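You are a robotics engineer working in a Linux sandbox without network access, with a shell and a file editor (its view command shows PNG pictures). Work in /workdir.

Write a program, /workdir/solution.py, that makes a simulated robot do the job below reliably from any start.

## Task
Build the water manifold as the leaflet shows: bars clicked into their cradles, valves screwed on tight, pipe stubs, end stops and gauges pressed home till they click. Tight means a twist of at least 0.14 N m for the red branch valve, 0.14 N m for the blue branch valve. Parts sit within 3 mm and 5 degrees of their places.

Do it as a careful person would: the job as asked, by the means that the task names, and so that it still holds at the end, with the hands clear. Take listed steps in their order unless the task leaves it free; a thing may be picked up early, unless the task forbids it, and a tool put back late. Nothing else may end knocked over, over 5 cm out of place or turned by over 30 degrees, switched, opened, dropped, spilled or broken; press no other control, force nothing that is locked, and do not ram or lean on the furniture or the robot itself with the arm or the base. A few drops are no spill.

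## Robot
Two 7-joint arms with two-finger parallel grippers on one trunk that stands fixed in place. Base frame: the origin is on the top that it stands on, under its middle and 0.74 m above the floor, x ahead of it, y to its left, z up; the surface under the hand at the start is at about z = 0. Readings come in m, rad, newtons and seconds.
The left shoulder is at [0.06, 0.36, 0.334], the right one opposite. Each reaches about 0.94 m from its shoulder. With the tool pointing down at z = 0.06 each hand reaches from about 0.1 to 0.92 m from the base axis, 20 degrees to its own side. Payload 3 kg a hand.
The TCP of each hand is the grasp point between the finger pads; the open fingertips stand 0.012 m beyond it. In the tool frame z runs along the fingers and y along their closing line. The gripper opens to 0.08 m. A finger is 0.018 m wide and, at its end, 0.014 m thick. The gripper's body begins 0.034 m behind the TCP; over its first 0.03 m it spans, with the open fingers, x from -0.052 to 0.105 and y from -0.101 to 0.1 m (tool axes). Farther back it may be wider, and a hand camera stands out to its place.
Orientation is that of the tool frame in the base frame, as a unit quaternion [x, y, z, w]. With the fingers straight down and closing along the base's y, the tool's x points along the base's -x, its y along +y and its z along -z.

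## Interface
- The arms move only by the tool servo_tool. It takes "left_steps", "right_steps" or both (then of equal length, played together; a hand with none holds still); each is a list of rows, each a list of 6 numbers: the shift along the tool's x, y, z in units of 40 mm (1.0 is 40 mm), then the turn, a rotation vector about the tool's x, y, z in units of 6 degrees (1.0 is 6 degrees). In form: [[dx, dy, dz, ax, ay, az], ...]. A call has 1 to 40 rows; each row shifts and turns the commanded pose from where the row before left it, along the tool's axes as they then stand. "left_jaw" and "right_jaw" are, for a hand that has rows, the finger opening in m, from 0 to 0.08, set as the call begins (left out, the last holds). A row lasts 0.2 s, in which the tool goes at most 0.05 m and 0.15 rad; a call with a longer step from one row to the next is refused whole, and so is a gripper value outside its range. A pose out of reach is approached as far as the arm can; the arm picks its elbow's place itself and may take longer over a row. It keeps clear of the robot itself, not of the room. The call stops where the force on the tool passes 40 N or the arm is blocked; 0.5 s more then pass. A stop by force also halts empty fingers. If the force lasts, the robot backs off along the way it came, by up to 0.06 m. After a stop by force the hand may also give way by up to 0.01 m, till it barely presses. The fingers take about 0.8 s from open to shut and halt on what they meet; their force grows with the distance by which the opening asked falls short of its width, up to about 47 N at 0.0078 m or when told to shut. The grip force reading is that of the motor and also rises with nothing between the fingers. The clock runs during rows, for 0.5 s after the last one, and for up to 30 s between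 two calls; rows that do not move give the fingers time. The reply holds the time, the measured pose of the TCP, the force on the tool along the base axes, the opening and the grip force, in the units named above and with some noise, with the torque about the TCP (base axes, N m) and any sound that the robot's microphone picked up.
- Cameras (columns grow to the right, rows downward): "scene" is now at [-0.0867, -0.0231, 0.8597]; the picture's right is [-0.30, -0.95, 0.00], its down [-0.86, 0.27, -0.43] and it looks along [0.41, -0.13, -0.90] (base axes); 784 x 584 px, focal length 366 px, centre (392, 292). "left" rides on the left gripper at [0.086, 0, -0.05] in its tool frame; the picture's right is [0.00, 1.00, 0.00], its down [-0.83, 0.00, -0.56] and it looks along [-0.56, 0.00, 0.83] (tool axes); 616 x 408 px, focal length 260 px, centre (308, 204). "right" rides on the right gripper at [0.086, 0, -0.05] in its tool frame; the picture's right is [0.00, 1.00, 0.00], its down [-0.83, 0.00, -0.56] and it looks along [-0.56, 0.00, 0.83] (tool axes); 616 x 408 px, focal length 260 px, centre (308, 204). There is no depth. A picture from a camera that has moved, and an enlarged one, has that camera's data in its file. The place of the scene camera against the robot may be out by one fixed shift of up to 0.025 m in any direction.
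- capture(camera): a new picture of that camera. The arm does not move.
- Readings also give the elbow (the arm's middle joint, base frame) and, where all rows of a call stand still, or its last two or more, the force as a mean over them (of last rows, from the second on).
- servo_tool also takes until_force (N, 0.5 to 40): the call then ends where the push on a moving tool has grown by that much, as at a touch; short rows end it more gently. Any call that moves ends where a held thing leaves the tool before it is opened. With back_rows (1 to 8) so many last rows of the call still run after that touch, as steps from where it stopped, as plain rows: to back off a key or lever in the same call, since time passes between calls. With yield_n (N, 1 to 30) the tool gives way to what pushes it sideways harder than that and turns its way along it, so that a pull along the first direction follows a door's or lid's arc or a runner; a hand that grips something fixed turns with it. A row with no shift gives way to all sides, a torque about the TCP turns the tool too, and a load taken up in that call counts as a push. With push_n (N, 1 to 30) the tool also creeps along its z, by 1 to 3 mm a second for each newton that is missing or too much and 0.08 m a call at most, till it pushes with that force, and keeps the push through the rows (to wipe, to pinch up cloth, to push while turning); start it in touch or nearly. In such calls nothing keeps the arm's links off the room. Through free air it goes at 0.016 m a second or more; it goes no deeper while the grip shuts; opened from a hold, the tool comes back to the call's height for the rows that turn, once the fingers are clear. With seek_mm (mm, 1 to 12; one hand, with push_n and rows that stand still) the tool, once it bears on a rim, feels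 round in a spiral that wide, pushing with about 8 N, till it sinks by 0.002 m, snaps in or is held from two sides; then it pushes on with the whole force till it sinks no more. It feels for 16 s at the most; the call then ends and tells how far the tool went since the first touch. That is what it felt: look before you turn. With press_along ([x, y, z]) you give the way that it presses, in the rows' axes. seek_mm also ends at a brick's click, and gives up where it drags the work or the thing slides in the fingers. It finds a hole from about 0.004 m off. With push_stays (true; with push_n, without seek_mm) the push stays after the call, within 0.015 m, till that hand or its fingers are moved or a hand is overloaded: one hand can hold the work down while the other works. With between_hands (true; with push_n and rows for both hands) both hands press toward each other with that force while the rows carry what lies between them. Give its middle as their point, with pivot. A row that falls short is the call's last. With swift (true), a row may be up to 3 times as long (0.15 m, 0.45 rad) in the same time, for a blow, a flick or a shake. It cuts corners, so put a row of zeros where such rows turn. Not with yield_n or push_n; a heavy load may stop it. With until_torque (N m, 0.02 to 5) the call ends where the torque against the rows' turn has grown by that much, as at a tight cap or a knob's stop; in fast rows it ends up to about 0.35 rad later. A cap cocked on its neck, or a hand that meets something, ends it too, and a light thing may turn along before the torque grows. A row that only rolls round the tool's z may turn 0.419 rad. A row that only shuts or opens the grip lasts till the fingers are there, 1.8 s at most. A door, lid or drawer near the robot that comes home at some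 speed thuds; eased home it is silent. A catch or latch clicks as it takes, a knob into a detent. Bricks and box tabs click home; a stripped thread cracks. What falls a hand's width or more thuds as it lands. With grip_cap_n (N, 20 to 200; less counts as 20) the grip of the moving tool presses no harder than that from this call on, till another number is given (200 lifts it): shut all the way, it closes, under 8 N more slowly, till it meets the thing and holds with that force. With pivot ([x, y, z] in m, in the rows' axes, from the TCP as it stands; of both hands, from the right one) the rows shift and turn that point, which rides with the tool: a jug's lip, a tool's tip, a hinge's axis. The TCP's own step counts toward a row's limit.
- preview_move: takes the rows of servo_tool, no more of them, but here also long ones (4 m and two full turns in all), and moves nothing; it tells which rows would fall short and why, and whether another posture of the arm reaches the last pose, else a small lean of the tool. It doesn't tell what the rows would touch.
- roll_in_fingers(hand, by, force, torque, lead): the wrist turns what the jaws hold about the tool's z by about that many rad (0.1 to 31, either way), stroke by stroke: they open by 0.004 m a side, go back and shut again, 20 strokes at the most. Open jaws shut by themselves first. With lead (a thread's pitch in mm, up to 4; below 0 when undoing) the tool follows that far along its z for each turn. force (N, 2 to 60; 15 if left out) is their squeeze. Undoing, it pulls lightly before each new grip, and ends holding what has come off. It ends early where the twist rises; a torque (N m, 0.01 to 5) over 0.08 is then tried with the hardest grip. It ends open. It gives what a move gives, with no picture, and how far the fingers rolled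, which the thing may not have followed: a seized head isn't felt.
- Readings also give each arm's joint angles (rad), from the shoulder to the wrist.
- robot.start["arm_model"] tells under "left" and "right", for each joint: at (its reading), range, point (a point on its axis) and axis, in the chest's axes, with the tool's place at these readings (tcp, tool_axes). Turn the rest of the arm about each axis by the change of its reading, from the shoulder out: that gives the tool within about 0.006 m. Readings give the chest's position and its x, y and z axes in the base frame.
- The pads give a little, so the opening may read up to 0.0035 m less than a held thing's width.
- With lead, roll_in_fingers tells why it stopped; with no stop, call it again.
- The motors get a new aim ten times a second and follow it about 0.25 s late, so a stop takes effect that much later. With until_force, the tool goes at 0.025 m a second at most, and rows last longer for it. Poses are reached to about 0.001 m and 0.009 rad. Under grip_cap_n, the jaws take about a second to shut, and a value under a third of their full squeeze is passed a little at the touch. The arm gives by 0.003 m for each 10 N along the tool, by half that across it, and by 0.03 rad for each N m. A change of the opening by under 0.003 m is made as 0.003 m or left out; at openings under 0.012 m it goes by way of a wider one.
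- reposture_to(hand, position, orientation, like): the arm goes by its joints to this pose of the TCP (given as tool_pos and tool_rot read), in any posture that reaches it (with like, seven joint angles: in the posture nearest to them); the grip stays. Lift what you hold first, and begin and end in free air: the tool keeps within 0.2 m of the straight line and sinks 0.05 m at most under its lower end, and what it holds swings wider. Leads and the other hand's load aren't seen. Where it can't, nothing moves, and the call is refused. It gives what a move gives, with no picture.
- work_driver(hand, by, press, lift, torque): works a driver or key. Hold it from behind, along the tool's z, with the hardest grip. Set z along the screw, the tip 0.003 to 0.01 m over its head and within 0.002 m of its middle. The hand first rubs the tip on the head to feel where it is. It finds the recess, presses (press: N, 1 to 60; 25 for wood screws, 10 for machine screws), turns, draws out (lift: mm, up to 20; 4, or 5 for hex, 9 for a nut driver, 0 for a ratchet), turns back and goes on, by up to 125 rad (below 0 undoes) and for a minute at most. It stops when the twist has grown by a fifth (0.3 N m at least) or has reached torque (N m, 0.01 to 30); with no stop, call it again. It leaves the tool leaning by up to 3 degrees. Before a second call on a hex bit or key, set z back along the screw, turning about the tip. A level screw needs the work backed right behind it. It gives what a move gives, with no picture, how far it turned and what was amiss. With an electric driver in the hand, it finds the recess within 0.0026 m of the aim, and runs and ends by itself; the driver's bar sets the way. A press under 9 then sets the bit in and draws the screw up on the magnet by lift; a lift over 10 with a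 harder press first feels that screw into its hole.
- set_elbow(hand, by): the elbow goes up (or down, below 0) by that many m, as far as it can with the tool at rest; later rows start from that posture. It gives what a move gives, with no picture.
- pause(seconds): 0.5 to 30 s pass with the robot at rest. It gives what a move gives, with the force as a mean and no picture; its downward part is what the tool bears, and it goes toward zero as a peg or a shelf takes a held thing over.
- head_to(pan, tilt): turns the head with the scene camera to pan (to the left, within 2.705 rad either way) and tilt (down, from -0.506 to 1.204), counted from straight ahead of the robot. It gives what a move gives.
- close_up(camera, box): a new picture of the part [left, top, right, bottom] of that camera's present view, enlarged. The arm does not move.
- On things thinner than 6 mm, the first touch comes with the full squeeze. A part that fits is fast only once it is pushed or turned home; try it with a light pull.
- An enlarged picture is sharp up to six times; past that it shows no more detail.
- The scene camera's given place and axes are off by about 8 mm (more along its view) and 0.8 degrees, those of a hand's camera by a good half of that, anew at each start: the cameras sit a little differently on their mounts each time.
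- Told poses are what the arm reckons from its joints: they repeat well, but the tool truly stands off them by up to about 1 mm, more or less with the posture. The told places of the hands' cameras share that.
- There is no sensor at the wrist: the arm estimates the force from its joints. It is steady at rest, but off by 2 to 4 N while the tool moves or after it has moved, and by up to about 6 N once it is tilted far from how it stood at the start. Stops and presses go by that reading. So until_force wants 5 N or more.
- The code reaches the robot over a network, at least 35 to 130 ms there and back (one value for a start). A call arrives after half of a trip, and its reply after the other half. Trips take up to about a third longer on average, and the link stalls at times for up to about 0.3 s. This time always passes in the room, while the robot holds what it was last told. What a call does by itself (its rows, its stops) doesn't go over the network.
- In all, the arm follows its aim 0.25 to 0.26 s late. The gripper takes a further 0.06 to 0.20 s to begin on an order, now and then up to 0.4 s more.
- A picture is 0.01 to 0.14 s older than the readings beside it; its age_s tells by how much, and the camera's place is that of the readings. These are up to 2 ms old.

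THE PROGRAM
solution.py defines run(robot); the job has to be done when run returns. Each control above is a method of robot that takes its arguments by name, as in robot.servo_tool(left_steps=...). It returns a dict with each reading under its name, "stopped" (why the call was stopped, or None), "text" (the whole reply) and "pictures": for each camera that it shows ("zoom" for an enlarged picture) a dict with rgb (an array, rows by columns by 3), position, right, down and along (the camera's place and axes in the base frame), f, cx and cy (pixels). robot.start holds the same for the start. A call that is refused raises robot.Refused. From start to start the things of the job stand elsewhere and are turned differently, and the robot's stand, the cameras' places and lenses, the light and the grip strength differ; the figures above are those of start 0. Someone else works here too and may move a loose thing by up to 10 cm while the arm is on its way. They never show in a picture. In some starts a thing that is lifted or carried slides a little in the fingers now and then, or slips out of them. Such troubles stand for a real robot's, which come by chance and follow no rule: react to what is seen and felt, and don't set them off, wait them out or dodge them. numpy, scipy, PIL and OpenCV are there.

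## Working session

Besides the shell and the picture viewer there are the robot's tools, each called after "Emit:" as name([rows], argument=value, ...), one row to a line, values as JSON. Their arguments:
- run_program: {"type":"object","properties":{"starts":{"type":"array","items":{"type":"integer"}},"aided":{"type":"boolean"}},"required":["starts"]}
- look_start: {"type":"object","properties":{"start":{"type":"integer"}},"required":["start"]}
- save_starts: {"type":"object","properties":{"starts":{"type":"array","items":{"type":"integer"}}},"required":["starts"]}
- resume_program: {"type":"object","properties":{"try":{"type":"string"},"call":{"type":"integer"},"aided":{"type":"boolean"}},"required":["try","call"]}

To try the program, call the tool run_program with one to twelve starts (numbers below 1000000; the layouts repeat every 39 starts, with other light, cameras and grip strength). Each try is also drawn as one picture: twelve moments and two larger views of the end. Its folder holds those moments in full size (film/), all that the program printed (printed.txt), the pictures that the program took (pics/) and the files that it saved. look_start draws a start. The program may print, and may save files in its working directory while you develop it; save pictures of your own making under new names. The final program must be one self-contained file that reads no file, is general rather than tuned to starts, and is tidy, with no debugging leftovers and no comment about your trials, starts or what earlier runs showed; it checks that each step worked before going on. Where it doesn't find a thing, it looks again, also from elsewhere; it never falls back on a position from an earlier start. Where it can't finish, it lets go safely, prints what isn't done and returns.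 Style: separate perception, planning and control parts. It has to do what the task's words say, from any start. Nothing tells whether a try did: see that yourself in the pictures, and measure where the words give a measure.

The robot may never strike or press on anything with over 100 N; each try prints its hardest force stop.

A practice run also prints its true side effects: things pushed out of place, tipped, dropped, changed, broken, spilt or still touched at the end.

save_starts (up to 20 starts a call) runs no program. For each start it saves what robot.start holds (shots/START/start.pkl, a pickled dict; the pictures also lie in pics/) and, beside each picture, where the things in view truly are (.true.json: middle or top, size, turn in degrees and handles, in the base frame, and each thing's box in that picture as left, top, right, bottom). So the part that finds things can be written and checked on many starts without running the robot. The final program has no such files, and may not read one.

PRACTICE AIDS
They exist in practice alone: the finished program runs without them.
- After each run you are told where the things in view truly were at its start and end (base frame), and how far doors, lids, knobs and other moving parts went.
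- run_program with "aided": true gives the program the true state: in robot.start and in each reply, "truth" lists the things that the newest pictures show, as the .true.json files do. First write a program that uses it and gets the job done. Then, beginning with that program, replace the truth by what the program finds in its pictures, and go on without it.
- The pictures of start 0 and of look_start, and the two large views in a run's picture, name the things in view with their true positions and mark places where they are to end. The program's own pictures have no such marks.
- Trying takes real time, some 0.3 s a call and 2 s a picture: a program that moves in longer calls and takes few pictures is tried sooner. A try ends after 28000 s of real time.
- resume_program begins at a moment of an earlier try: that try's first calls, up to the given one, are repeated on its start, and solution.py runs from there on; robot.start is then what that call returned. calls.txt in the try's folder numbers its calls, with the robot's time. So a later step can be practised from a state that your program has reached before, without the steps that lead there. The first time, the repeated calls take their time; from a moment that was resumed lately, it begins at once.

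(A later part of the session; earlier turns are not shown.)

```bash
cd /workdir && cat src/70_skills.py
```

```text
# ======================================================================================
# Control: handling the parts
# ======================================================================================

THREAD_TURNS, THREAD_PITCH = 3, 1.5 * MM
TOUCH = 6  # N, a force that is surely more than the reading's error
WEIGHTS = {"bar": 5.5, "valve": 2.0}  # N; the other parts weigh next to nothing
SUNK = {"bar": 12 * MM, "valve": 8.3 * MM}  # a part that is past the rim stands less than this above its place


class Astray(Setback):
    """A part is not where it was put."""

    def __init__(self, part):
        super().__init__(f"the {part} is not where it was put")
        self.part = part


class Fitter:
    """Takes parts, sets them down, puts them on and presses them home."""

    def __init__(self, pilot, planner):
        self.pilot, self.planner = pilot, planner
        self.body, self.scene = pilot.body, pilot.scene
        self.move = self.hold = None  # the move whose part is in a hand, and how it sits there

    # --- Taking and leaving -----------------------------------------------------------

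    def approach(self, move):
        """Goes over a part and looks; gives the tool pose to take it in, or None if things have changed."""
        hand, thing, planned = move.hand, move.thing, move.thing.pose
        self.body.set_jaws(hand, move.grasp.opening)
        self.pilot.go(move.pick)
        views = self.pilot.look(hand)
        self.scene.update(views, thing.middle, 0.1)
        if thing in self.scene.loose and not self.scene.confirm(thing, views):
            self.scene.loose.remove(thing)
        tool = thing.pose @ inverse(planned) @ move.grasp.tool
        distance, angle = gap(tool, move.grasp.tool)
        if thing in self.scene.loose and distance < 8 * MM and angle < 10 * DEG and np.isfinite(
                crowding(self.pilot.room(hand), tool[None], Load(move.grasp.opening), PICK_LIFT, 1 * MM)[0]):
            return tool
        return None

    def lower(self, hand, tool, force=9):
        """Brings the tool gently to a pose; gives how far above it a touch stopped it."""
        stopped = self.body.glide(hand, tool, until_force=force)
        if stopped and self.body.tool(hand)[2, 3] - tool[2, 3] > 2 * MM:
            before = self.body.force(hand)[2]
            self.body.stay(hand, 2)
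            if max(before, self.body.force(hand)[2]) < 3:
                stopped = self.body.glide(hand, tool, until_force=force)
        return max(self.body.tool(hand)[2, 3] - tool[2, 3], 0.0) if stopped else 0.0

    def lift(self, hand, height):
        return self.body.glide(hand, raised(self.body.aims[hand], height), step=0.012)

    def take(self, move, tool):
        body, hand = self.body, move.hand
        body.glide(hand, raised(tool, PICK_LIFT), still=1)
        if self.lower(hand, raised(tool, 1 * MM)) > 2 * MM:
            raise Setback(f"something is in the way to the {move.thing}")
        body.settle(hand, tool)
        off = (inverse(body.tool(hand)) @ tool)[:3, 3] * (1 - EY)
        body.stay(hand, jaw=0.0)
        if abs(body.width(hand) + 1 * MM - move.grasp.width) > 4.5 * MM:
            body.stay(hand, jaw=move.grasp.opening)
            raise Setback(f"the fingers missed the {move.thing}")
        self.scene.loose.remove(move.thing)
        self.move, self.hold = move, shift(*off) @ move.grasp.hold
        if move.way != "slide":
            self.lift(hand, PICK_LIFT)
        self.check_grip()
        if move.way != "slide" and move.thing.kind == "bar":
            self.study_hold()

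    def check_grip(self):
        if self.body.width(self.move.hand) < self.move.grasp.width - 9 * MM:
            raise Setback(f"the {self.move.thing} slipped out of the fingers")

    def held(self):
        return Thing(self.move.thing.kind, self.move.thing.colour, self.body.tool(self.move.hand) @ self.hold)

    def bring(self, station):
        self.pilot.go(station, Load(self.body.width(station.hand), self.move.thing, self.hold))
        self.check_grip()

    def study_hold(self):
        """Sees how the part sits in the fingers; gives the views."""
        hand = self.move.hand
        views = self.pilot.look(hand, close=True)
        self.check_grip()
        part = self.held()
        if fit_in_hand(part, self.body.tool(hand), self.body.width(hand), views, self.scene.things) > 0.2:
            self.hold = inverse(self.body.tool(hand)) @ part.pose
        return views

    def release(self, lift):
        """Opens the fingers and raises the hand; gives the pose that the part was left in."""
        move, pose = self.move, self.held().pose
        self.body.stay(move.hand, jaw=move.grasp.opening)
        self.move = None
        self.lift(move.hand, lift)
        return pose

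    def set_down(self, station, target):
        """Leaves the held part in a pose on the bench."""
        move, hand = self.move, self.move.hand
        self.bring(station)
        self.scene.update(self.study_hold(), target[:3, 3], 0.1, [self.held()])
        floor = carry(target, move.thing.shape.corners)[:, 2].min()
        for tool in [*between(station.tool, target @ inverse(self.hold), 3)[::-1], station.tool]:
            tool = raised(tool, floor - 0.5 * MM - carry(tool @ self.hold, move.thing.shape.corners)[:, 2].min())
            fall = 1 * MM - carry(tool, Load(move.grasp.opening).shape.corners)[:, 2].min()
            if fall <= 0:
                break
        tool = raised(tool, max(fall, 0))
        self.body.glide(hand, raised(tool, station.lift), still=1)
        zero = self.body.force(hand)
        if self.lower(hand, tool) > 10 * MM and not (move.thing.racked and self.seek(hand, tool) < 10 * MM):
            raise Setback(f"something is where the {move.thing} was to go")
        self.bear(hand, zero, 1)
        self.leave(station.lift)

    def leave(self, lift):
        """Lets go of a part on the bench, and looks how it came to rest."""
        thing, hand = self.move.thing, self.move.hand
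        thing.pose = self.release(lift)
        thing.pose = at_rest(thing.kind, thing.pose, BOARD_TOP * self.scene.on_board(thing))
        self.scene.loose.append(thing)
        if not self.scene.confirm(thing, self.pilot.look(hand)):
            self.scene.loose.remove(thing)
            self.pilot.look_over(thing.middle)

    def slide(self, move):
        stopped = self.body.glide(move.hand, raised(move.target @ inverse(self.hold), 0.5 * MM), step=0.008, turn=0.05,
                                  until_force=20)
        self.leave(move.drop.lift)
        if stopped:
            raise Setback(f"the {move.thing} would not slide")

    # --- Putting on -------------------------------------------------------------------

    def aim(self, place):
        """Looks at the held part and at what it goes on; gives the tool pose that has the part home."""
        views, nominal = self.study_hold(), place.base.part if place.base else self.scene.board
        base = Thing(nominal.kind, nominal.colour, nominal.pose)
        turn = 0.0 if base.kind in ROUND else 0.1 if base.kind == "valve" else 0.004
        others = without(self.scene.things, nominal) + [self.held()]
        if fit(base, views, others, frame(p=base.middle), (1.5 * MM, 1.5 * MM, 0, 0, 0, turn)) < 0.15:
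            base.pose = nominal.pose
            score, _, shown = agreement(base, views, others)
            if place.base and self.body.pops and score < -0.3 and shown > 0.2:
                raise Astray(nominal)
        moved = base.pose @ inverse(nominal.pose) if base.kind != "valve" else frame(p=base.pose[:3, 3] - nominal.pose[:3, 3])
        return moved @ self.move.target @ inverse(self.hold)

    def seek(self, hand, home):
        """Feels round for the hole; gives how far above home the tool then is."""
        tool = self.body.tool(hand)
        self.body.stay(hand, 3, push_n=10, seek_mm=5, press_along=(-tool[2, :3]).tolist())
        return self.body.tool(hand)[2, 3] - home[2, 3]

    def feel_down(self, hand, zero, lowest):
        """Lowers the tool in short steps, giving way sideways, till it bears on something; gives its height."""
        body = self.body
        for _ in range(int((body.tool(hand)[2, 3] - lowest) / (3 * MM)) + 1):
            excess = body.force(hand) - zero
            sideways = GIVE[:2] * excess[:2] * (np.linalg.norm(excess[:2]) > 4)
            if excess[2] > TOUCH or body.nudge(hand, (*sideways, -3 * MM)):
                break
        return body.tool(hand)[2, 3]

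    def put_on(self, place, aside):
        """Lowers the held part into its place, shifted along its x.

        Gives the force reading of no touch, the tool's height when the part is home, and toward which
        side along its x the part first bore on something.
        """
        body, hand, depth = self.body, self.move.hand, DEPTHS[place.part.kind]
        along = place.part.pose[:3, 0]
        for height in (18 * MM, 5 * MM):
            home = shift(*aside * along) @ self.aim(place)
            if gap(home, self.move.drop.tool)[1] > 20 * DEG:
                raise Setback(f"the {place.part} has turned in the fingers")
            body.glide(hand, raised(home, depth + height), step=0.008, still=2, until_force=12)
        body.settle(hand, raised(home, depth + 5 * MM))
        body.nudge(hand, -2 * MM * EZ)
        zero, level = body.force(hand), body.moment(hand)
        self.feel_down(hand, zero, home[2, 3] + 8 * MM)
        side = np.sign(np.cross(EZ, body.moment(hand) - level) @ along)
        if self.feel_down(hand, zero, home[2, 3] - 3 * MM) > home[2, 3] + SUNK.get(place.part.kind, 10 * MM):
            self.seek(hand, home)
        self.check_grip()
        return zero, home[2, 3], side

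    def bear(self, hand, zero, wanted, clicks=np.inf):
        """Makes the hand press down with a force, giving way sideways, unless so many clicks are in before."""
        for _ in range(5):
            excess = self.body.force(hand) - zero - wanted * EZ
            settled = abs(excess[2]) < 2 and np.linalg.norm(excess[:2]) < 4
            if settled or self.body.clicks >= clicks or self.body.nudge(hand, GIVE * excess):
                break

    def press(self, hand, zero, clicks, most=34):
        """Presses down harder and harder till so many clicks are in, and tells whether they are."""
        for wanted in np.linspace(12, most - zero[2], 6):
            self.bear(hand, zero, wanted, clicks)
        return self.body.clicks >= clicks

    def seat(self, place, zero, floor):
        """Presses the held part on if it has gone in far enough, and tells whether it is in its place."""
        body, hand, kind = self.body, self.move.hand, place.part.kind
        if kind == "bar":
            self.bear(hand, zero, 10, place.clicks)
        if body.clicks < place.clicks or kind == "valve":
            if body.tool(hand)[2, 3] > floor + (4 * MM if kind == "bar" else SUNK.get(kind, 10 * MM)):
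                return False
            self.press(hand, zero, place.clicks)
        return kind != "bar" or body.clicks >= place.clicks or body.tool(hand)[2, 3] < floor + 2 * MM

    def mount(self, place):
        """Puts the held part on and lets go. A bar that lands on a cradle's end is tried again farther along."""
        body, hand, kind, lift = self.body, self.move.hand, place.part.kind, self.move.drop.lift
        place.clicks, away = body.clicks + (kind != "valve"), 0.0
        self.bring(self.move.drop)
        for aside in np.array([0, 2.5, -2.5, 5, -5] if kind == "bar" else [0, 0, 0]) * MM:
            zero, floor, side = self.put_on(place, away * aside)
            if self.seat(place, zero, floor):
                self.bear(hand, zero, WEIGHTS.get(kind, 0) + 4)
                self.scene.mounted.append(place.part)
                self.release(lift)
                return
            away = away or -side
            self.lift(hand, floor + DEPTHS[kind] + 15 * MM - body.aims[hand][2, 3])
        raise Setback(f"the {place.part} does not go in")

    def press_home(self, part, clicks):
        """Presses on a mounted part with the shut fingers till so many clicks are in."""
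        body, top = self.body, carry(part.pose, part.shape.corners[:, 2].max() * EZ) + 12 * MM * EZ
        station = cheapest(itertools.chain(*self.planner.over(top + 8 * MM * EZ, self.scene.things, 0.0).values()))
        if station is None:
            raise OutOfReach(f"no hand gets over the {part}")
        hand = station.hand
        self.go(station, 0.0)
        self.lower(hand, raised(station.tool, 4 * MM))
        body.nudge(hand, -2 * MM * EZ)
        zero = body.force(hand)
        there = self.feel_down(hand, zero, top[2] - 6 * MM) > top[2] - 5 * MM
        if there and not self.press(hand, zero, clicks, 37):
            body.nudge(hand, -3 * MM * EZ)
        self.lift(hand, 0.06)
        if not there:
            raise Astray(part)

    def go(self, station, opening):
        """Takes an empty hand to a station, which is shunned from then on if that fails."""
        self.planner.shunned.append(station)
        self.body.set_jaws(station.hand, opening)
        self.pilot.go(station)
        self.planner.shunned.pop()


class Screwer:
    """Screws valves down, stroke by stroke, by the flats of their necks.

    A tight valve forces the jaws apart as they turn on. That is felt, and it keeps the twist within bounds.
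    """
    HEIGHT, OPENING = VALVE_TOP + 4 * MM, 36 * MM
    SQUEEZE, LEAN = 28, 1.5 * MM  # N in the grip; how far the hand is pushed down against the arm's give
    FLATS, LEG = 60 * DEG, 20 * DEG

    def __init__(self, fitter):
        self.fitter, self.body, self.pilot, self.scene = fitter, fitter.body, fitter.pilot, fitter.scene

    def study(self, hand, valve, roll):
        """A valve on its stud as the hand above it sees it, before and after a roll, and how well it fits."""
        views, rated = self.pilot.look(hand, close=True)[1:], []
        self.body.roll(hand, roll)
        views += self.pilot.look(hand, close=True)[1:]
        others = without(self.scene.things, valve)
        for yaw in ALL_ROUND[::2]:
            seen = Thing(valve.kind, valve.colour, valve.pose @ shift(z=2 * MM) @ spin(EZ, yaw))
            rated.append((agreement(seen, views, others)[0], seen))
        seen = max(rated, key=lambda r: r[0])[1]
        fit(seen, views, others, seen.pose, (1 * MM, 1 * MM, 3 * MM, 0, 0, 0.3))
        return seen, agreement(seen, views, others)[0]

    def stroke(self, hand, legs):
        """Grips a valve and turns it, following it down and sideways; gives the legs made, and whether it's tight."""
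        body, free, widths, tight = self.body, self.body.tool(hand)[:3, 3], [], False
        sinks = THREAD_PITCH * self.LEG / (2 * np.pi)
        body.stay(hand, jaw=0.0, grip_cap_n=self.SQUEEZE)
        body.nudge(hand, -self.LEAN * EZ)
        while len(widths) < legs and not tight:
            widths.append(body.width(hand))
            pulled = (body.tool(hand)[:3, 3] - free) * (1, 1, 0)
            free = free + pulled
            if body.roll(hand, self.LEG, pulled - sinks * EZ):
                break
            tight = body.width(hand) > min(widths) + 0.5 * MM
        body.stay(hand, jaw=self.OPENING, grip_cap_n=200)
        body.nudge(hand, (self.LEAN + len(widths) * sinks) * EZ)
        return len(widths), tight

    def screw(self, place):
        """Turns a valve down its thread and tight."""
        body, valve = self.body, place.part
        found = self.fitter.planner.turning_station(carry(valve.pose, self.HEIGHT * EZ), self.OPENING)
        if found is None:
            raise OutOfReach(f"no hand has room to turn the {valve}")
        station, back, on = found
        hand, across = station.hand, min(on - back, np.pi)
        self.fitter.go(station, self.OPENING)
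        body.roll(hand, back + across)
        seen, score = self.study(hand, valve, -across)
        if score < 0.15 and not place.turns:
            raise Astray(valve)
        square = (heading(body.aims[hand][:3, 0]) - heading(seen.pose[:3, 0])) % self.FLATS
        body.roll(hand, square)
        tool = frame(pointing_down(heading(-body.aims[hand][:3, 0])), (*seen.pose[:2, 3], station.tool[2, 3]))
        if self.fitter.lower(hand, tool) > 2 * MM:
            raise Setback(f"something is in the way to the {valve}")
        body.settle(hand, tool)
        roll, turned, tight = back + square, 0.0, False
        while turned < 2 * np.pi * (THREAD_TURNS + 1) and not tight:
            legs, tight = self.stroke(hand, int((on - roll) / self.LEG))
            roll, turned = roll + legs * self.LEG, turned + legs * self.LEG
            if not tight:
                returns = (roll - back) // self.FLATS * self.FLATS
                body.roll(hand, -returns)
                roll -= returns
        self.fitter.lift(hand, 0.05)
        place.turns += turned / (2 * np.pi)
        place.tight = tight and place.turns > THREAD_TURNS - 0.5
```

```bash
cd /workdir && cat src/80_job.py src/62_pilot.py
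```

```text
# ======================================================================================
# The job
# ======================================================================================

class Job:
    """Works through the leaflet, and deals with what goes wrong on the way."""

    def __init__(self, robot):
        self.body = Body(robot)
        self.pilot = Pilot(self.body)
        self.scene = self.pilot.scene
        self.planner = Planner(self.body.arms, self.scene, self.body.posture)
        self.fitter = Fitter(self.pilot, self.planner)
        self.screwer = Screwer(self.fitter)
        self.places = []

    def carry_out(self, move, place=None):
        """Makes a move, unless the look before it shows that it has to be planned anew."""
        fitter = self.fitter
        try:
            tool = fitter.approach(move)
            if tool is None:
                if move.thing not in self.scene.loose and self.scene.missing():
                    self.planner.shunned.append(move.pick)
                    self.pilot.look_over(move.thing.middle)
                return
            fitter.take(move, tool)
            if move.way == "mount":
                fitter.mount(place)
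            elif move.way == "slide":
                fitter.slide(move)
            else:
                fitter.set_down(move.drop, move.target)
        except Setback as setback:
            self.planner.shunned += [move.drop if fitter.move else move.pick] * (1 + isinstance(setback, OutOfReach))
            self.recover(move.hand, setback)

    def recover(self, hand, setback):
        """Puts back what a hand still holds, gets it clear, and looks how things stand."""
        fitter, where = self.fitter, self.body.tool(hand)[:3, 3]
        if where[2] < 0.25:
            fitter.lift(hand, 0.04)
        if fitter.move and self.body.width(hand) > 5 * MM:
            where = fitter.move.thing.middle
            try:
                fitter.set_down(fitter.move.pick, fitter.move.thing.pose)
            except Setback as new_setback:
                setback = new_setback
                self.let_go()
        fitter.move = None
        if isinstance(setback, Astray):
            where = setback.part.middle
            self.undo(next(place for place in self.places if place.part is setback.part))
        if self.scene.missing() or not isinstance(setback, OutOfReach):
            self.pilot.look_over(where)

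    def undo(self, place):
        """Counts a mounted part among the loose ones again."""
        self.scene.mounted.remove(place.part)
        self.scene.loose.append(Thing(place.part.kind, place.part.colour, place.part.pose))
        place.turns, place.tight, place.done = 0.0, False, False

    def let_go(self):
        """Lowers a held part onto whatever is under it, and opens the fingers."""
        fitter = self.fitter
        if fitter.move:
            hand = fitter.move.hand
            tool = self.body.tool(hand)
            if self.body.width(hand) > 5 * MM:
                fitter.lower(hand, raised(tool, -fitter.held().points[:, 2].min()))
            fitter.release(0.08)

    def fetch(self, place):
        """Gets a part to its place."""
        offsets = iter([(0, 0), (0.06, 0.06), (-0.04, -0.06)])
        for _ in range(14):
            if place.part in self.scene.mounted or (place.base and not place.base.done):
                return
            move = self.planner.next_move(place)
            if move:
                self.carry_out(move, place)
            elif (offset := next(offsets, None)) is not None:
                self.pilot.look_everywhere(offset)
            else:
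                return

    def attempt(self, skill, *arguments):
        try:
            skill(*arguments)
        except Setback as setback:
            self.recover(min(HANDS, key=lambda h: self.body.tool(h)[2, 3]), setback)

    def fasten(self, place):
        """Presses a mounted part till it clicks, or screws it tight; one that stays loose is to be put on anew."""
        is_valve = place.part.kind == "valve"
        for _ in range(3):
            if place.part in self.scene.mounted and self.body.clicks < place.clicks:
                self.attempt(self.fitter.press_home, place.part, place.clicks)
            if place.part in self.scene.mounted and is_valve and not place.tight and place.turns < THREAD_TURNS + 1:
                self.attempt(self.screwer.screw, place)
        if place.part in self.scene.mounted:
            place.done = place.tight if is_valve else self.body.clicks >= place.clicks
            if not place.done:
                self.undo(place)

    def clicks_due(self):
        return sum(place.done and place.part.kind != "valve" for place in self.places)

    def work(self):
        self.pilot.survey()
        self.places = leaflet_steps(self.scene.board)
        for thing in list(self.planner.hemmed_in(self.places)):
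            move = thing in self.scene.loose and self.planner.plan(thing, None, without(self.scene.things, thing), 1)
            if move:
                self.carry_out(move)
        for place in self.places * 2:
            for _ in range(2):
                if not place.done and (place.base is None or place.base.done):
                    self.fetch(place)
                    self.fasten(place)
        for place in self.places[::-1]:
            if self.body.clicks < self.clicks_due() and place.done and not any(p.base is place and p.done for p in self.places):
                self.attempt(self.fitter.press_home, place.part, self.clicks_due())

    def finish(self):
        """Gets the hands clear, and tells what is left undone."""
        self.let_go()
        for hand in HANDS:
            try:
                self.pilot.park(hand)
            except Setback:
                self.fitter.lift(hand, 0.1)
        undone = [str(place.part) for place in self.places if not place.done]
        print("Not done: " + ", ".join(undone) if undone or not self.places else "The manifold is built.")


def run(robot):
    job = Job(robot)
    try:
        job.work()
    except (Setback, robot.Refused) as trouble:
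        print(f"The work had to stop: {trouble}")
    job.finish()


# ======================================================================================
# Control: getting about and looking round
# ======================================================================================

class Pilot:
    """Takes the hands to places along free ways, one at a time, and looks from there."""

    def __init__(self, body):
        self.body = body
        self.scene = Scene([arm.foot for arm in body.arms.values()])
        self.cameras = {h: Camera(body.reading["pictures"][h], body.tool(h)) for h in HANDS}

    def room(self, hand, other_postures=None):
        arms = self.body.arms
        postures = self.body.posture(other(hand))[None] if other_postures is None else other_postures
        return Room(arms[hand], self.scene.things + self.scene.unseen, arms[other(hand)].balls(postures), self.scene.bench)

    def move(self, hand, posture, tool=None, load=None):
        load = load or Load(self.body.width(hand))
        route = Router(self.room(hand), load, self.body.posture(hand), posture).route()
        if route is None:
            raise OutOfReach(f"the {hand} arm has no free way")
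        self.body.travel(hand, route, tool)

    def park(self, hand, posture=PARKS[0]):
        if np.abs(self.body.posture(hand) - posture).max() > 0.2:
            self.move(hand, posture)

    def make_room(self, station, load):
        """Parks the other arm in the nearest posture that leaves room at a station."""
        def room_left(park):
            free = self.room(station.hand, park[None]).link_clearance(np.array([station.low, station.posture]), load)
            return min(free.min(), 10 * MM)
        idle = other(station.hand)
        self.park(idle, max(sorted(PARKS, key=lambda park: np.abs(park - self.body.posture(idle)).max()), key=room_left))

    def go(self, station, load=None):
        load = load or Load(self.body.width(station.hand))
        self.make_room(station, load)
        self.move(station.hand, station.posture, station.hover, load)
        if station.lift and not self.body.reaches(station.hand, station.tool):
            raise OutOfReach(f"the {station.hand} hand can't get down there")

    def shot(self, hand, picture):
        own = self.body.balls(hand)[:len(ARM_BALLS)]
        return Shot(picture, self.body.tool(hand), self.body.width(hand), np.r_[own, self.body.balls(other(hand))])

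    def reach(self, hand, tools):
        """Takes a hand to the handiest of some tool poses, if it can get to one."""
        load = Load(self.body.width(hand))
        station = cheapest(stations(self.room(hand, PARKS), tools, load, 0.0, self.body.posture(hand)))
        if station is None:
            return False
        try:
            self.go(station)
        except Setback:
            return False
        self.body.rest()
        return True

    def shoot_over(self, hand, places, height=0.45):
        """Pictures straight down from above those of the places that the hand gets to."""
        return [self.shot(hand, self.body.fine_picture(hand)) for x, y in places
                if self.reach(hand, self.cameras[hand].overhead((x, y, height), ALL_ROUND))]

    def seek_board(self):
        """Looks down on the middle of the bench till the board is seen."""
        for hand, x, y in (("left", 0.33, 0.0), ("left", 0.3, 0.2), ("right", 0.3, -0.2), ("right", 0.4, 0.0)):
            camera = self.cameras[hand]
            for shot in self.shoot_over(hand, [(x, y)], 0.5):
                camera.cast = colour_cast([shot.picture])
                board = find_board(camera.view(shot), self.scene.fixed)
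                if board:
                    return board
        raise Setback("the board is nowhere to be seen")

    def sweep(self, hand, offset=(0, 0)):
        """Pictures of one hand's half of the bench."""
        side, y = self.body.arms[hand].side, self.scene.board.middle[1]
        places = [(0.2, y + side * 0.12), (0.42, y + side * 0.12), (0.52, y + side * 0.42), (0.27, y + side * 0.45)]
        return self.shoot_over(hand, np.add(places + [(0.08, side * 0.62)] * int(side * y > -0.15), offset))

    def circle(self, hand):
        """Pictures of the board from all sides."""
        above = self.scene.board.middle + 0.15 * EZ
        return [self.shot(hand, self.body.picture(hand)) for yaw in ALL_ROUND[3::6]
                if self.reach(hand, frame(pointing_down(yaw + np.array([0, -20, 20]) * DEG), above))]

    def survey(self):
        """Finds the board, learns how the cameras sit, and finds all that is on the bench."""
        scene, wide, board_poses = self.scene, [], []
        scene.set_board(self.seek_board())
        for hand, camera in self.cameras.items():
            far, near = self.sweep(hand), self.circle(hand)
            wide += camera.calibrate(far, near, scene.board) if far else []
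            board_poses.append(scene.board.pose)
        scene.board.pose = between(*board_poses, 2)[0]
        leaflet = find_leaflet(wide, scene.board)
        scene.fixed += [leaflet] if leaflet else []
        scene.update(wide)
        scene.unseen = [] if leaflet else scene.unseen[1:]

    def look(self, hand, close=False):
        """What a hand's camera shows now; `close` adds an enlarged view of what is before the fingers."""
        self.body.rest()
        pictures = [self.body.picture(hand)]
        if close:
            h, w = pictures[0]["rgb"].shape[:2]
            pictures.append(self.body.picture(hand, (0.25 * w, 0.35 * h, 0.75 * w, 0.85 * h)))
        return [self.cameras[hand].view(self.shot(hand, picture)) for picture in pictures]

    def views_over(self, place):
        """Views down on a place from one side after the other, by whichever hand gets there."""
        hands = sorted(HANDS, key=lambda h: abs(np.linalg.norm(self.body.arms[h].foot - place) - 0.4))
        offsets = ((0, 0), (0.04, 0.11), (0.04, -0.11), (0.13, 0), (-0.1, 0), (0.2, 0))
        for hand, offset in itertools.product(hands, offsets):
            self.body.set_jaws(hand, 0.08)
            yield from map(self.cameras[hand].view, self.shoot_over(hand, [place[:2] + offset], 0.38))

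    def look_over(self, place):
        """Looks down on the things round a place, and from more sides if a part is missing."""
        source, views = self.views_over(place), []
        for count in (1, 2):
            views += itertools.islice(source, count)
            self.scene.update(views, place, 0.22)
            if not self.scene.missing():
                return
        self.scene.add_strays(views, place, 0.25)

    def look_everywhere(self, offset):
        """Looks the whole bench over for what is missing."""
        for hand in HANDS:
            self.body.set_jaws(hand, 0.08)
        views = [camera.view(shot) for hand, camera in self.cameras.items() for shot in self.sweep(hand, offset)]
        self.scene.update(views)
        self.scene.add_strays(views)
```

```bash
cd /workdir && cat src/60_body.py src/30_scene.py
```

```text
# ======================================================================================
# Control: the robot's calls
# ======================================================================================

GIVE = np.array([0.12, 0.12, 0.3]) * MM  # how far the arm yields for each newton
PLAY = 0.9 * MM  # the arm follows its aim no closer than this


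class Setback(Exception):
    """A step did not work out, and the job may go on another way."""


class OutOfReach(Setback):
    """The arm can't do what was planned; nothing has been touched."""


class Body:
    """Moves the arms and keeps their newest readings."""
    ROW_UNITS = np.repeat([40 * MM, 6 * DEG], 3)

    def __init__(self, robot):
        self.robot, self.reading, self.reply = robot, dict(robot.start), {}
        self.snaps = self.pops = 0  # how many things have been heard to click home, and to pop out
        self.arms = {hand: Arm(robot.start, hand) for hand in HANDS}
        self.aims = {hand: self.tool(hand) for hand in HANDS}  # the commanded poses, from which servo rows count

    def call(self, name, **arguments):
        self.reply = getattr(self.robot, name)(**arguments)
        self.reading.update(self.reply)
        heard = str(self.reply.get("heard", ""))
        self.snaps, self.pops = self.snaps + heard.count("snap"), self.pops + heard.count("pop")
        return self.reply

    @property
    def clicks(self):
        return self.snaps - self.pops

    def tool(self, hand):
        return frame(Rotation.from_quat(self.reading[hand + "_tool_rot"]).as_matrix(), self.reading[hand + "_tool_pos"])

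    def posture(self, hand):
        return np.array(self.reading[hand + "_joint angles"])

    def width(self, hand):
        return self.reading[hand + "_gripper_width"]

    def force(self, hand):
        return np.array(self.reply.get(hand + "_mean force", self.reading[hand + "_force"]))

    def moment(self, hand):
        return np.array(self.reading[hand + "_moment"])

    def balls(self, hand):
        return self.arms[hand].balls(self.posture(hand))

    def rest(self, seconds=0.5):
        self.call("pause", seconds=seconds)

    def note_aim(self, hand, aim):
        """Notes the commanded pose; an arm that was stopped or fell short aims where it is."""
        distance, angle = gap(aim, self.tool(hand))
        self.aims[hand] = self.tool(hand) if self.reply["stopped"] or distance > 20 * MM or angle > 0.1 else aim

    def rows(self, hand, poses, step, turn):
        """Servo rows through a list of poses."""
        rows, here = [], self.aims[hand]
        for goal in poses:
            distance, angle = gap(here, goal)
            for pose in between(here, goal, int(max(distance / step, angle / turn)) + 1):
                move = inverse(here) @ pose
                rows.append(np.r_[move[:3, 3], rotvec(move[:3, :3])] / self.ROW_UNITS)
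                here = pose
        return np.array(rows).tolist()

    def reaches(self, hand, goal):
        """Whether the robot itself deems a straight way to a pose possible."""
        rows = self.rows(hand, [goal], 0.02, 0.3)
        return f"{hand} hand would fall short" not in self.robot.preview_move(**{hand + "_steps": rows})

    def servo(self, hand, rows, jaw=None, **options):
        if jaw is not None:
            options[hand + "_jaw"] = float(jaw)
        self.call("servo_tool", **{hand + "_steps": rows}, **options)
        if "push_n" in options:
            self.note_aim(hand, raised(self.tool(hand), -GIVE[2] * options["push_n"]))
        else:
            self.note_aim(hand, functools.reduce(np.matmul, map(twist, rows * self.ROW_UNITS), self.aims[hand]))
        return self.reply["stopped"]

    def glide(self, hand, *poses, step=0.02, turn=0.1, still=0, **options):
        """Moves the tool on straight lines; tells why it was stopped, if it was."""
        rows = self.rows(hand, poses, step, turn) + [[0.0] * 6] * still
        for first in range(0, len(rows), 40):
            stopped = self.servo(hand, rows[first:first + 40], **options)
            if stopped:
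                return stopped
        return None

    def stay(self, hand, rows=1, **options):
        return self.servo(hand, [[0.0] * 6] * rows, **options)

    def nudge(self, hand, offset):
        """Shifts the commanded pose by an offset in the base frame, and waits for the force to settle."""
        return self.glide(hand, shift(*offset) @ self.aims[hand], step=3 * MM, still=3)

    def settle(self, hand, goal):
        """Brings the free tool to a pose, and takes out what it stands off by more than the arm's play."""
        self.glide(hand, goal, step=5 * MM, still=2)
        off = self.tool(hand)[:3, 3] - goal[:3, 3]
        if np.abs(off).max() > PLAY:
            self.nudge(hand, -off * (np.abs(off) > PLAY))

    def roll(self, hand, angle, offset=None):
        """Rolls the tool about its z: swiftly, or slowly with a small shift (base frame) on the way."""
        n = int(abs(angle) / (0.4 if offset is None else 0.12)) + 1
        along = np.zeros(3) if offset is None else offset @ self.tool(hand)[:3, :3]
        return self.servo(hand, [[*along / (n * 40 * MM), 0.0, 0.0, angle / (n * 6 * DEG)]] * n)

    def set_jaws(self, hand, opening):
        if abs(self.width(hand) - opening) > 3 * MM:
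            self.stay(hand, jaw=opening)

    def swing(self, hand, posture, tool=None, splits=2):
        """Goes by the joints to a posture; where the robot finds no way, by halves, and at last on a straight line."""
        arm = self.arms[hand]
        goal = arm.tool_pose(posture) if tool is None else tool
        try:
            reply = self.call("reposture_to", hand=hand, position=goal[:3, 3].tolist(), like=posture.tolist(),
                              orientation=Rotation.from_matrix(goal[:3, :3]).as_quat().tolist())
        except self.robot.Refused as refusal:
            if splits:
                self.swing(hand, (self.posture(hand) + posture) / 2, None, splits - 1)
                self.swing(hand, posture, tool, splits - 1)
            elif self.glide(hand, goal, still=1) or gap(self.tool(hand), goal)[0] > 5 * MM:
                raise OutOfReach(f"the {hand} arm can't get there") from refusal
        else:
            self.note_aim(hand, goal)
            if reply["stopped"]:
                raise Setback(f"the {hand} arm was stopped: {reply['stopped']}")

    def travel(self, hand, route, tool=None):
        """Follows a route of postures in legs that are nearly straight for the tool."""
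        arm, legs = self.arms[hand], []
        for a, b in zip(route, route[1:]):
            for n in range(1, 9):
                ends = a + np.linspace(0, 1, 2 * n + 1)[:, None] * (b - a)
                places = arm.tool_pose(ends)[:, :3, 3]
                bulge = np.linalg.norm(places[1::2] - (places[:-1:2] + places[2::2]) / 2, axis=1)
                if bulge.max() < 0.04 and np.abs(b - a)[:6].max() / n < 1.3:
                    break
            legs += list(ends[2::2])
        for k, posture in enumerate(legs):
            self.swing(hand, posture, tool if k == len(legs) - 1 else None)

    def picture(self, hand, box=None):
        if box is None:
            return self.robot.capture(camera=hand)["pictures"][hand]
        return self.robot.close_up(camera=hand, box=[float(v) for v in box])["pictures"]["zoom"]

    def fine_picture(self, hand):
        """The whole view at twice its size, put together from four enlarged quarters."""
        h, w = np.array(self.robot.start["pictures"][hand]["rgb"].shape[:2]) / 2
        quarters = [[self.picture(hand, (x, y, x + w, y + h)) for x in (0, w)] for y in (0, h)]
        return {**quarters[0][0], "rgb": np.vstack([np.hstack([q["rgb"] for q in row]) for row in quarters])}


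# ======================================================================================
# Perception: what is known of the room
# ======================================================================================

class Camera:
    """A hand camera, with what has been learnt of its pose on the tool and of its colours."""

    def __init__(self, picture, tool):
        axes = Rotation.from_matrix(np.transpose([picture["right"], picture["down"], picture["along"]]))
        self.on_tool, self.cast = inverse(tool) @ frame(axes.as_matrix(), picture["position"]), 0.0

    def view(self, shot):
        view = View(shot.picture, shot.tool @ self.on_tool, self.cast)
        fingers = hand_shape(round(shot.opening / MM)).solids[:4]
        view.mask_robot([carry(shot.tool, finger.corners) for finger in fingers], shot.balls)
        return view

    def calibrate(self, far, near, board):
        """Learns from fine shots of the bench and near shots of the board; gives the views of the former."""
        self.cast = colour_cast([shot.picture for shot in far + near])
        self.on_tool = fit_to_fingers([shot.picture for shot in far], np.mean([shot.opening for shot in far]), self.on_tool)
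        views = [self.view(shot) for shot in far + near]
        self.on_tool = fit_to_board(views, board, self.on_tool)
        return views[:len(far)]

    def overhead(self, place, yaws):
        """Tool poses that hold the camera at a place, looking straight down."""
        return frame(rot(EZ, yaws) @ np.diag([1.0, -1.0, -1.0]), place) @ inverse(self.on_tool)


@dataclass
class Shot:
    """A picture, with the pose and the opening of its hand, and the balls that cover the arms."""
    picture: dict
    tool: np.ndarray
    opening: float
    balls: np.ndarray


class Scene:
    """The things in the room: fixed ones, loose ones, and those mounted on the board."""

    def __init__(self, feet):
        self.fixed = [Thing("mast", ANY, np.eye(4))] + [Thing("arm foot", ANY, frame(p=foot)) for foot in feet]
        self.unseen = [Thing(kind, ANY, np.eye(4)) for kind in ("clutter", "back of the bench")]
        self.board, self.loose, self.mounted = None, [], []
        self.bench = np.array([(-0.06, -0.42), (0.8, 0.42)])

    @property
    def things(self):
        return self.fixed + self.mounted + self.loose

    def set_board(self, board):
        self.board = board
        self.fixed.append(board)
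        self.bench = board.pose[:2, 3] + np.array([(-0.375, -0.675), (0.515, 0.675)])

    def area(self, middle, reach):
        """The part of the bench round a place, or all of it."""
        return self.bench if middle is None else np.clip(middle[:2] + np.array([[-reach], [reach]]), *self.bench)

    def update(self, views, middle=None, reach=0.0, held=()):
        """Brings the loose things, or those round one place, up to date with new pictures."""
        def known():
            return self.things + list(held)

        def in_sight(thing):
            usable = [view for view in views if view.steep(thing.middle)]
            return within(thing.middle, self.area(middle, reach)) and agreement(thing, usable, known())[2] > 0.4
        former = list(filter(in_sight, self.loose))
        self.loose = [t for t in self.loose if t not in former]
        racks, stubs = [t for t in former if t.kind == "rack"], [t for t in former if t.racked]
        area = self.area(middle, reach + 0.12)
        self.loose += discover(views, [("rack", WOOD)], known() + stubs, area, racks)
        for rack in [t for t in self.loose if t.kind == "rack"]:
            self.loose += stubs_in(rack, views, known(), stubs)
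        self.loose += discover(views, list(PARTS), known(), area, [t for t in former if t not in racks + stubs])

    def confirm(self, thing, views):
        """Fits one loose thing to new pictures, and tells whether they bear it out."""
        fit_on_bench(thing, views, self.things)
        return merit(thing, views, self.things, 0.25) > 0

    def add_strays(self, views, middle=None, reach=0.0):
        """Seeks the missing parts on top of the other things."""
        for kind, colour in self.missing():
            stray = find_stray(kind, colour, views, self.things, self.area(middle, reach))
            self.loose += [stray] if stray else []

    def missing(self):
        return PARTS - Counter((t.kind, t.colour) for t in self.things)

    def on_board(self, thing):
        return self.board.shape.distance(carry(inverse(self.board.pose), [(*thing.middle[:2], BOARD_TOP / 2)]))[0] < 0
```

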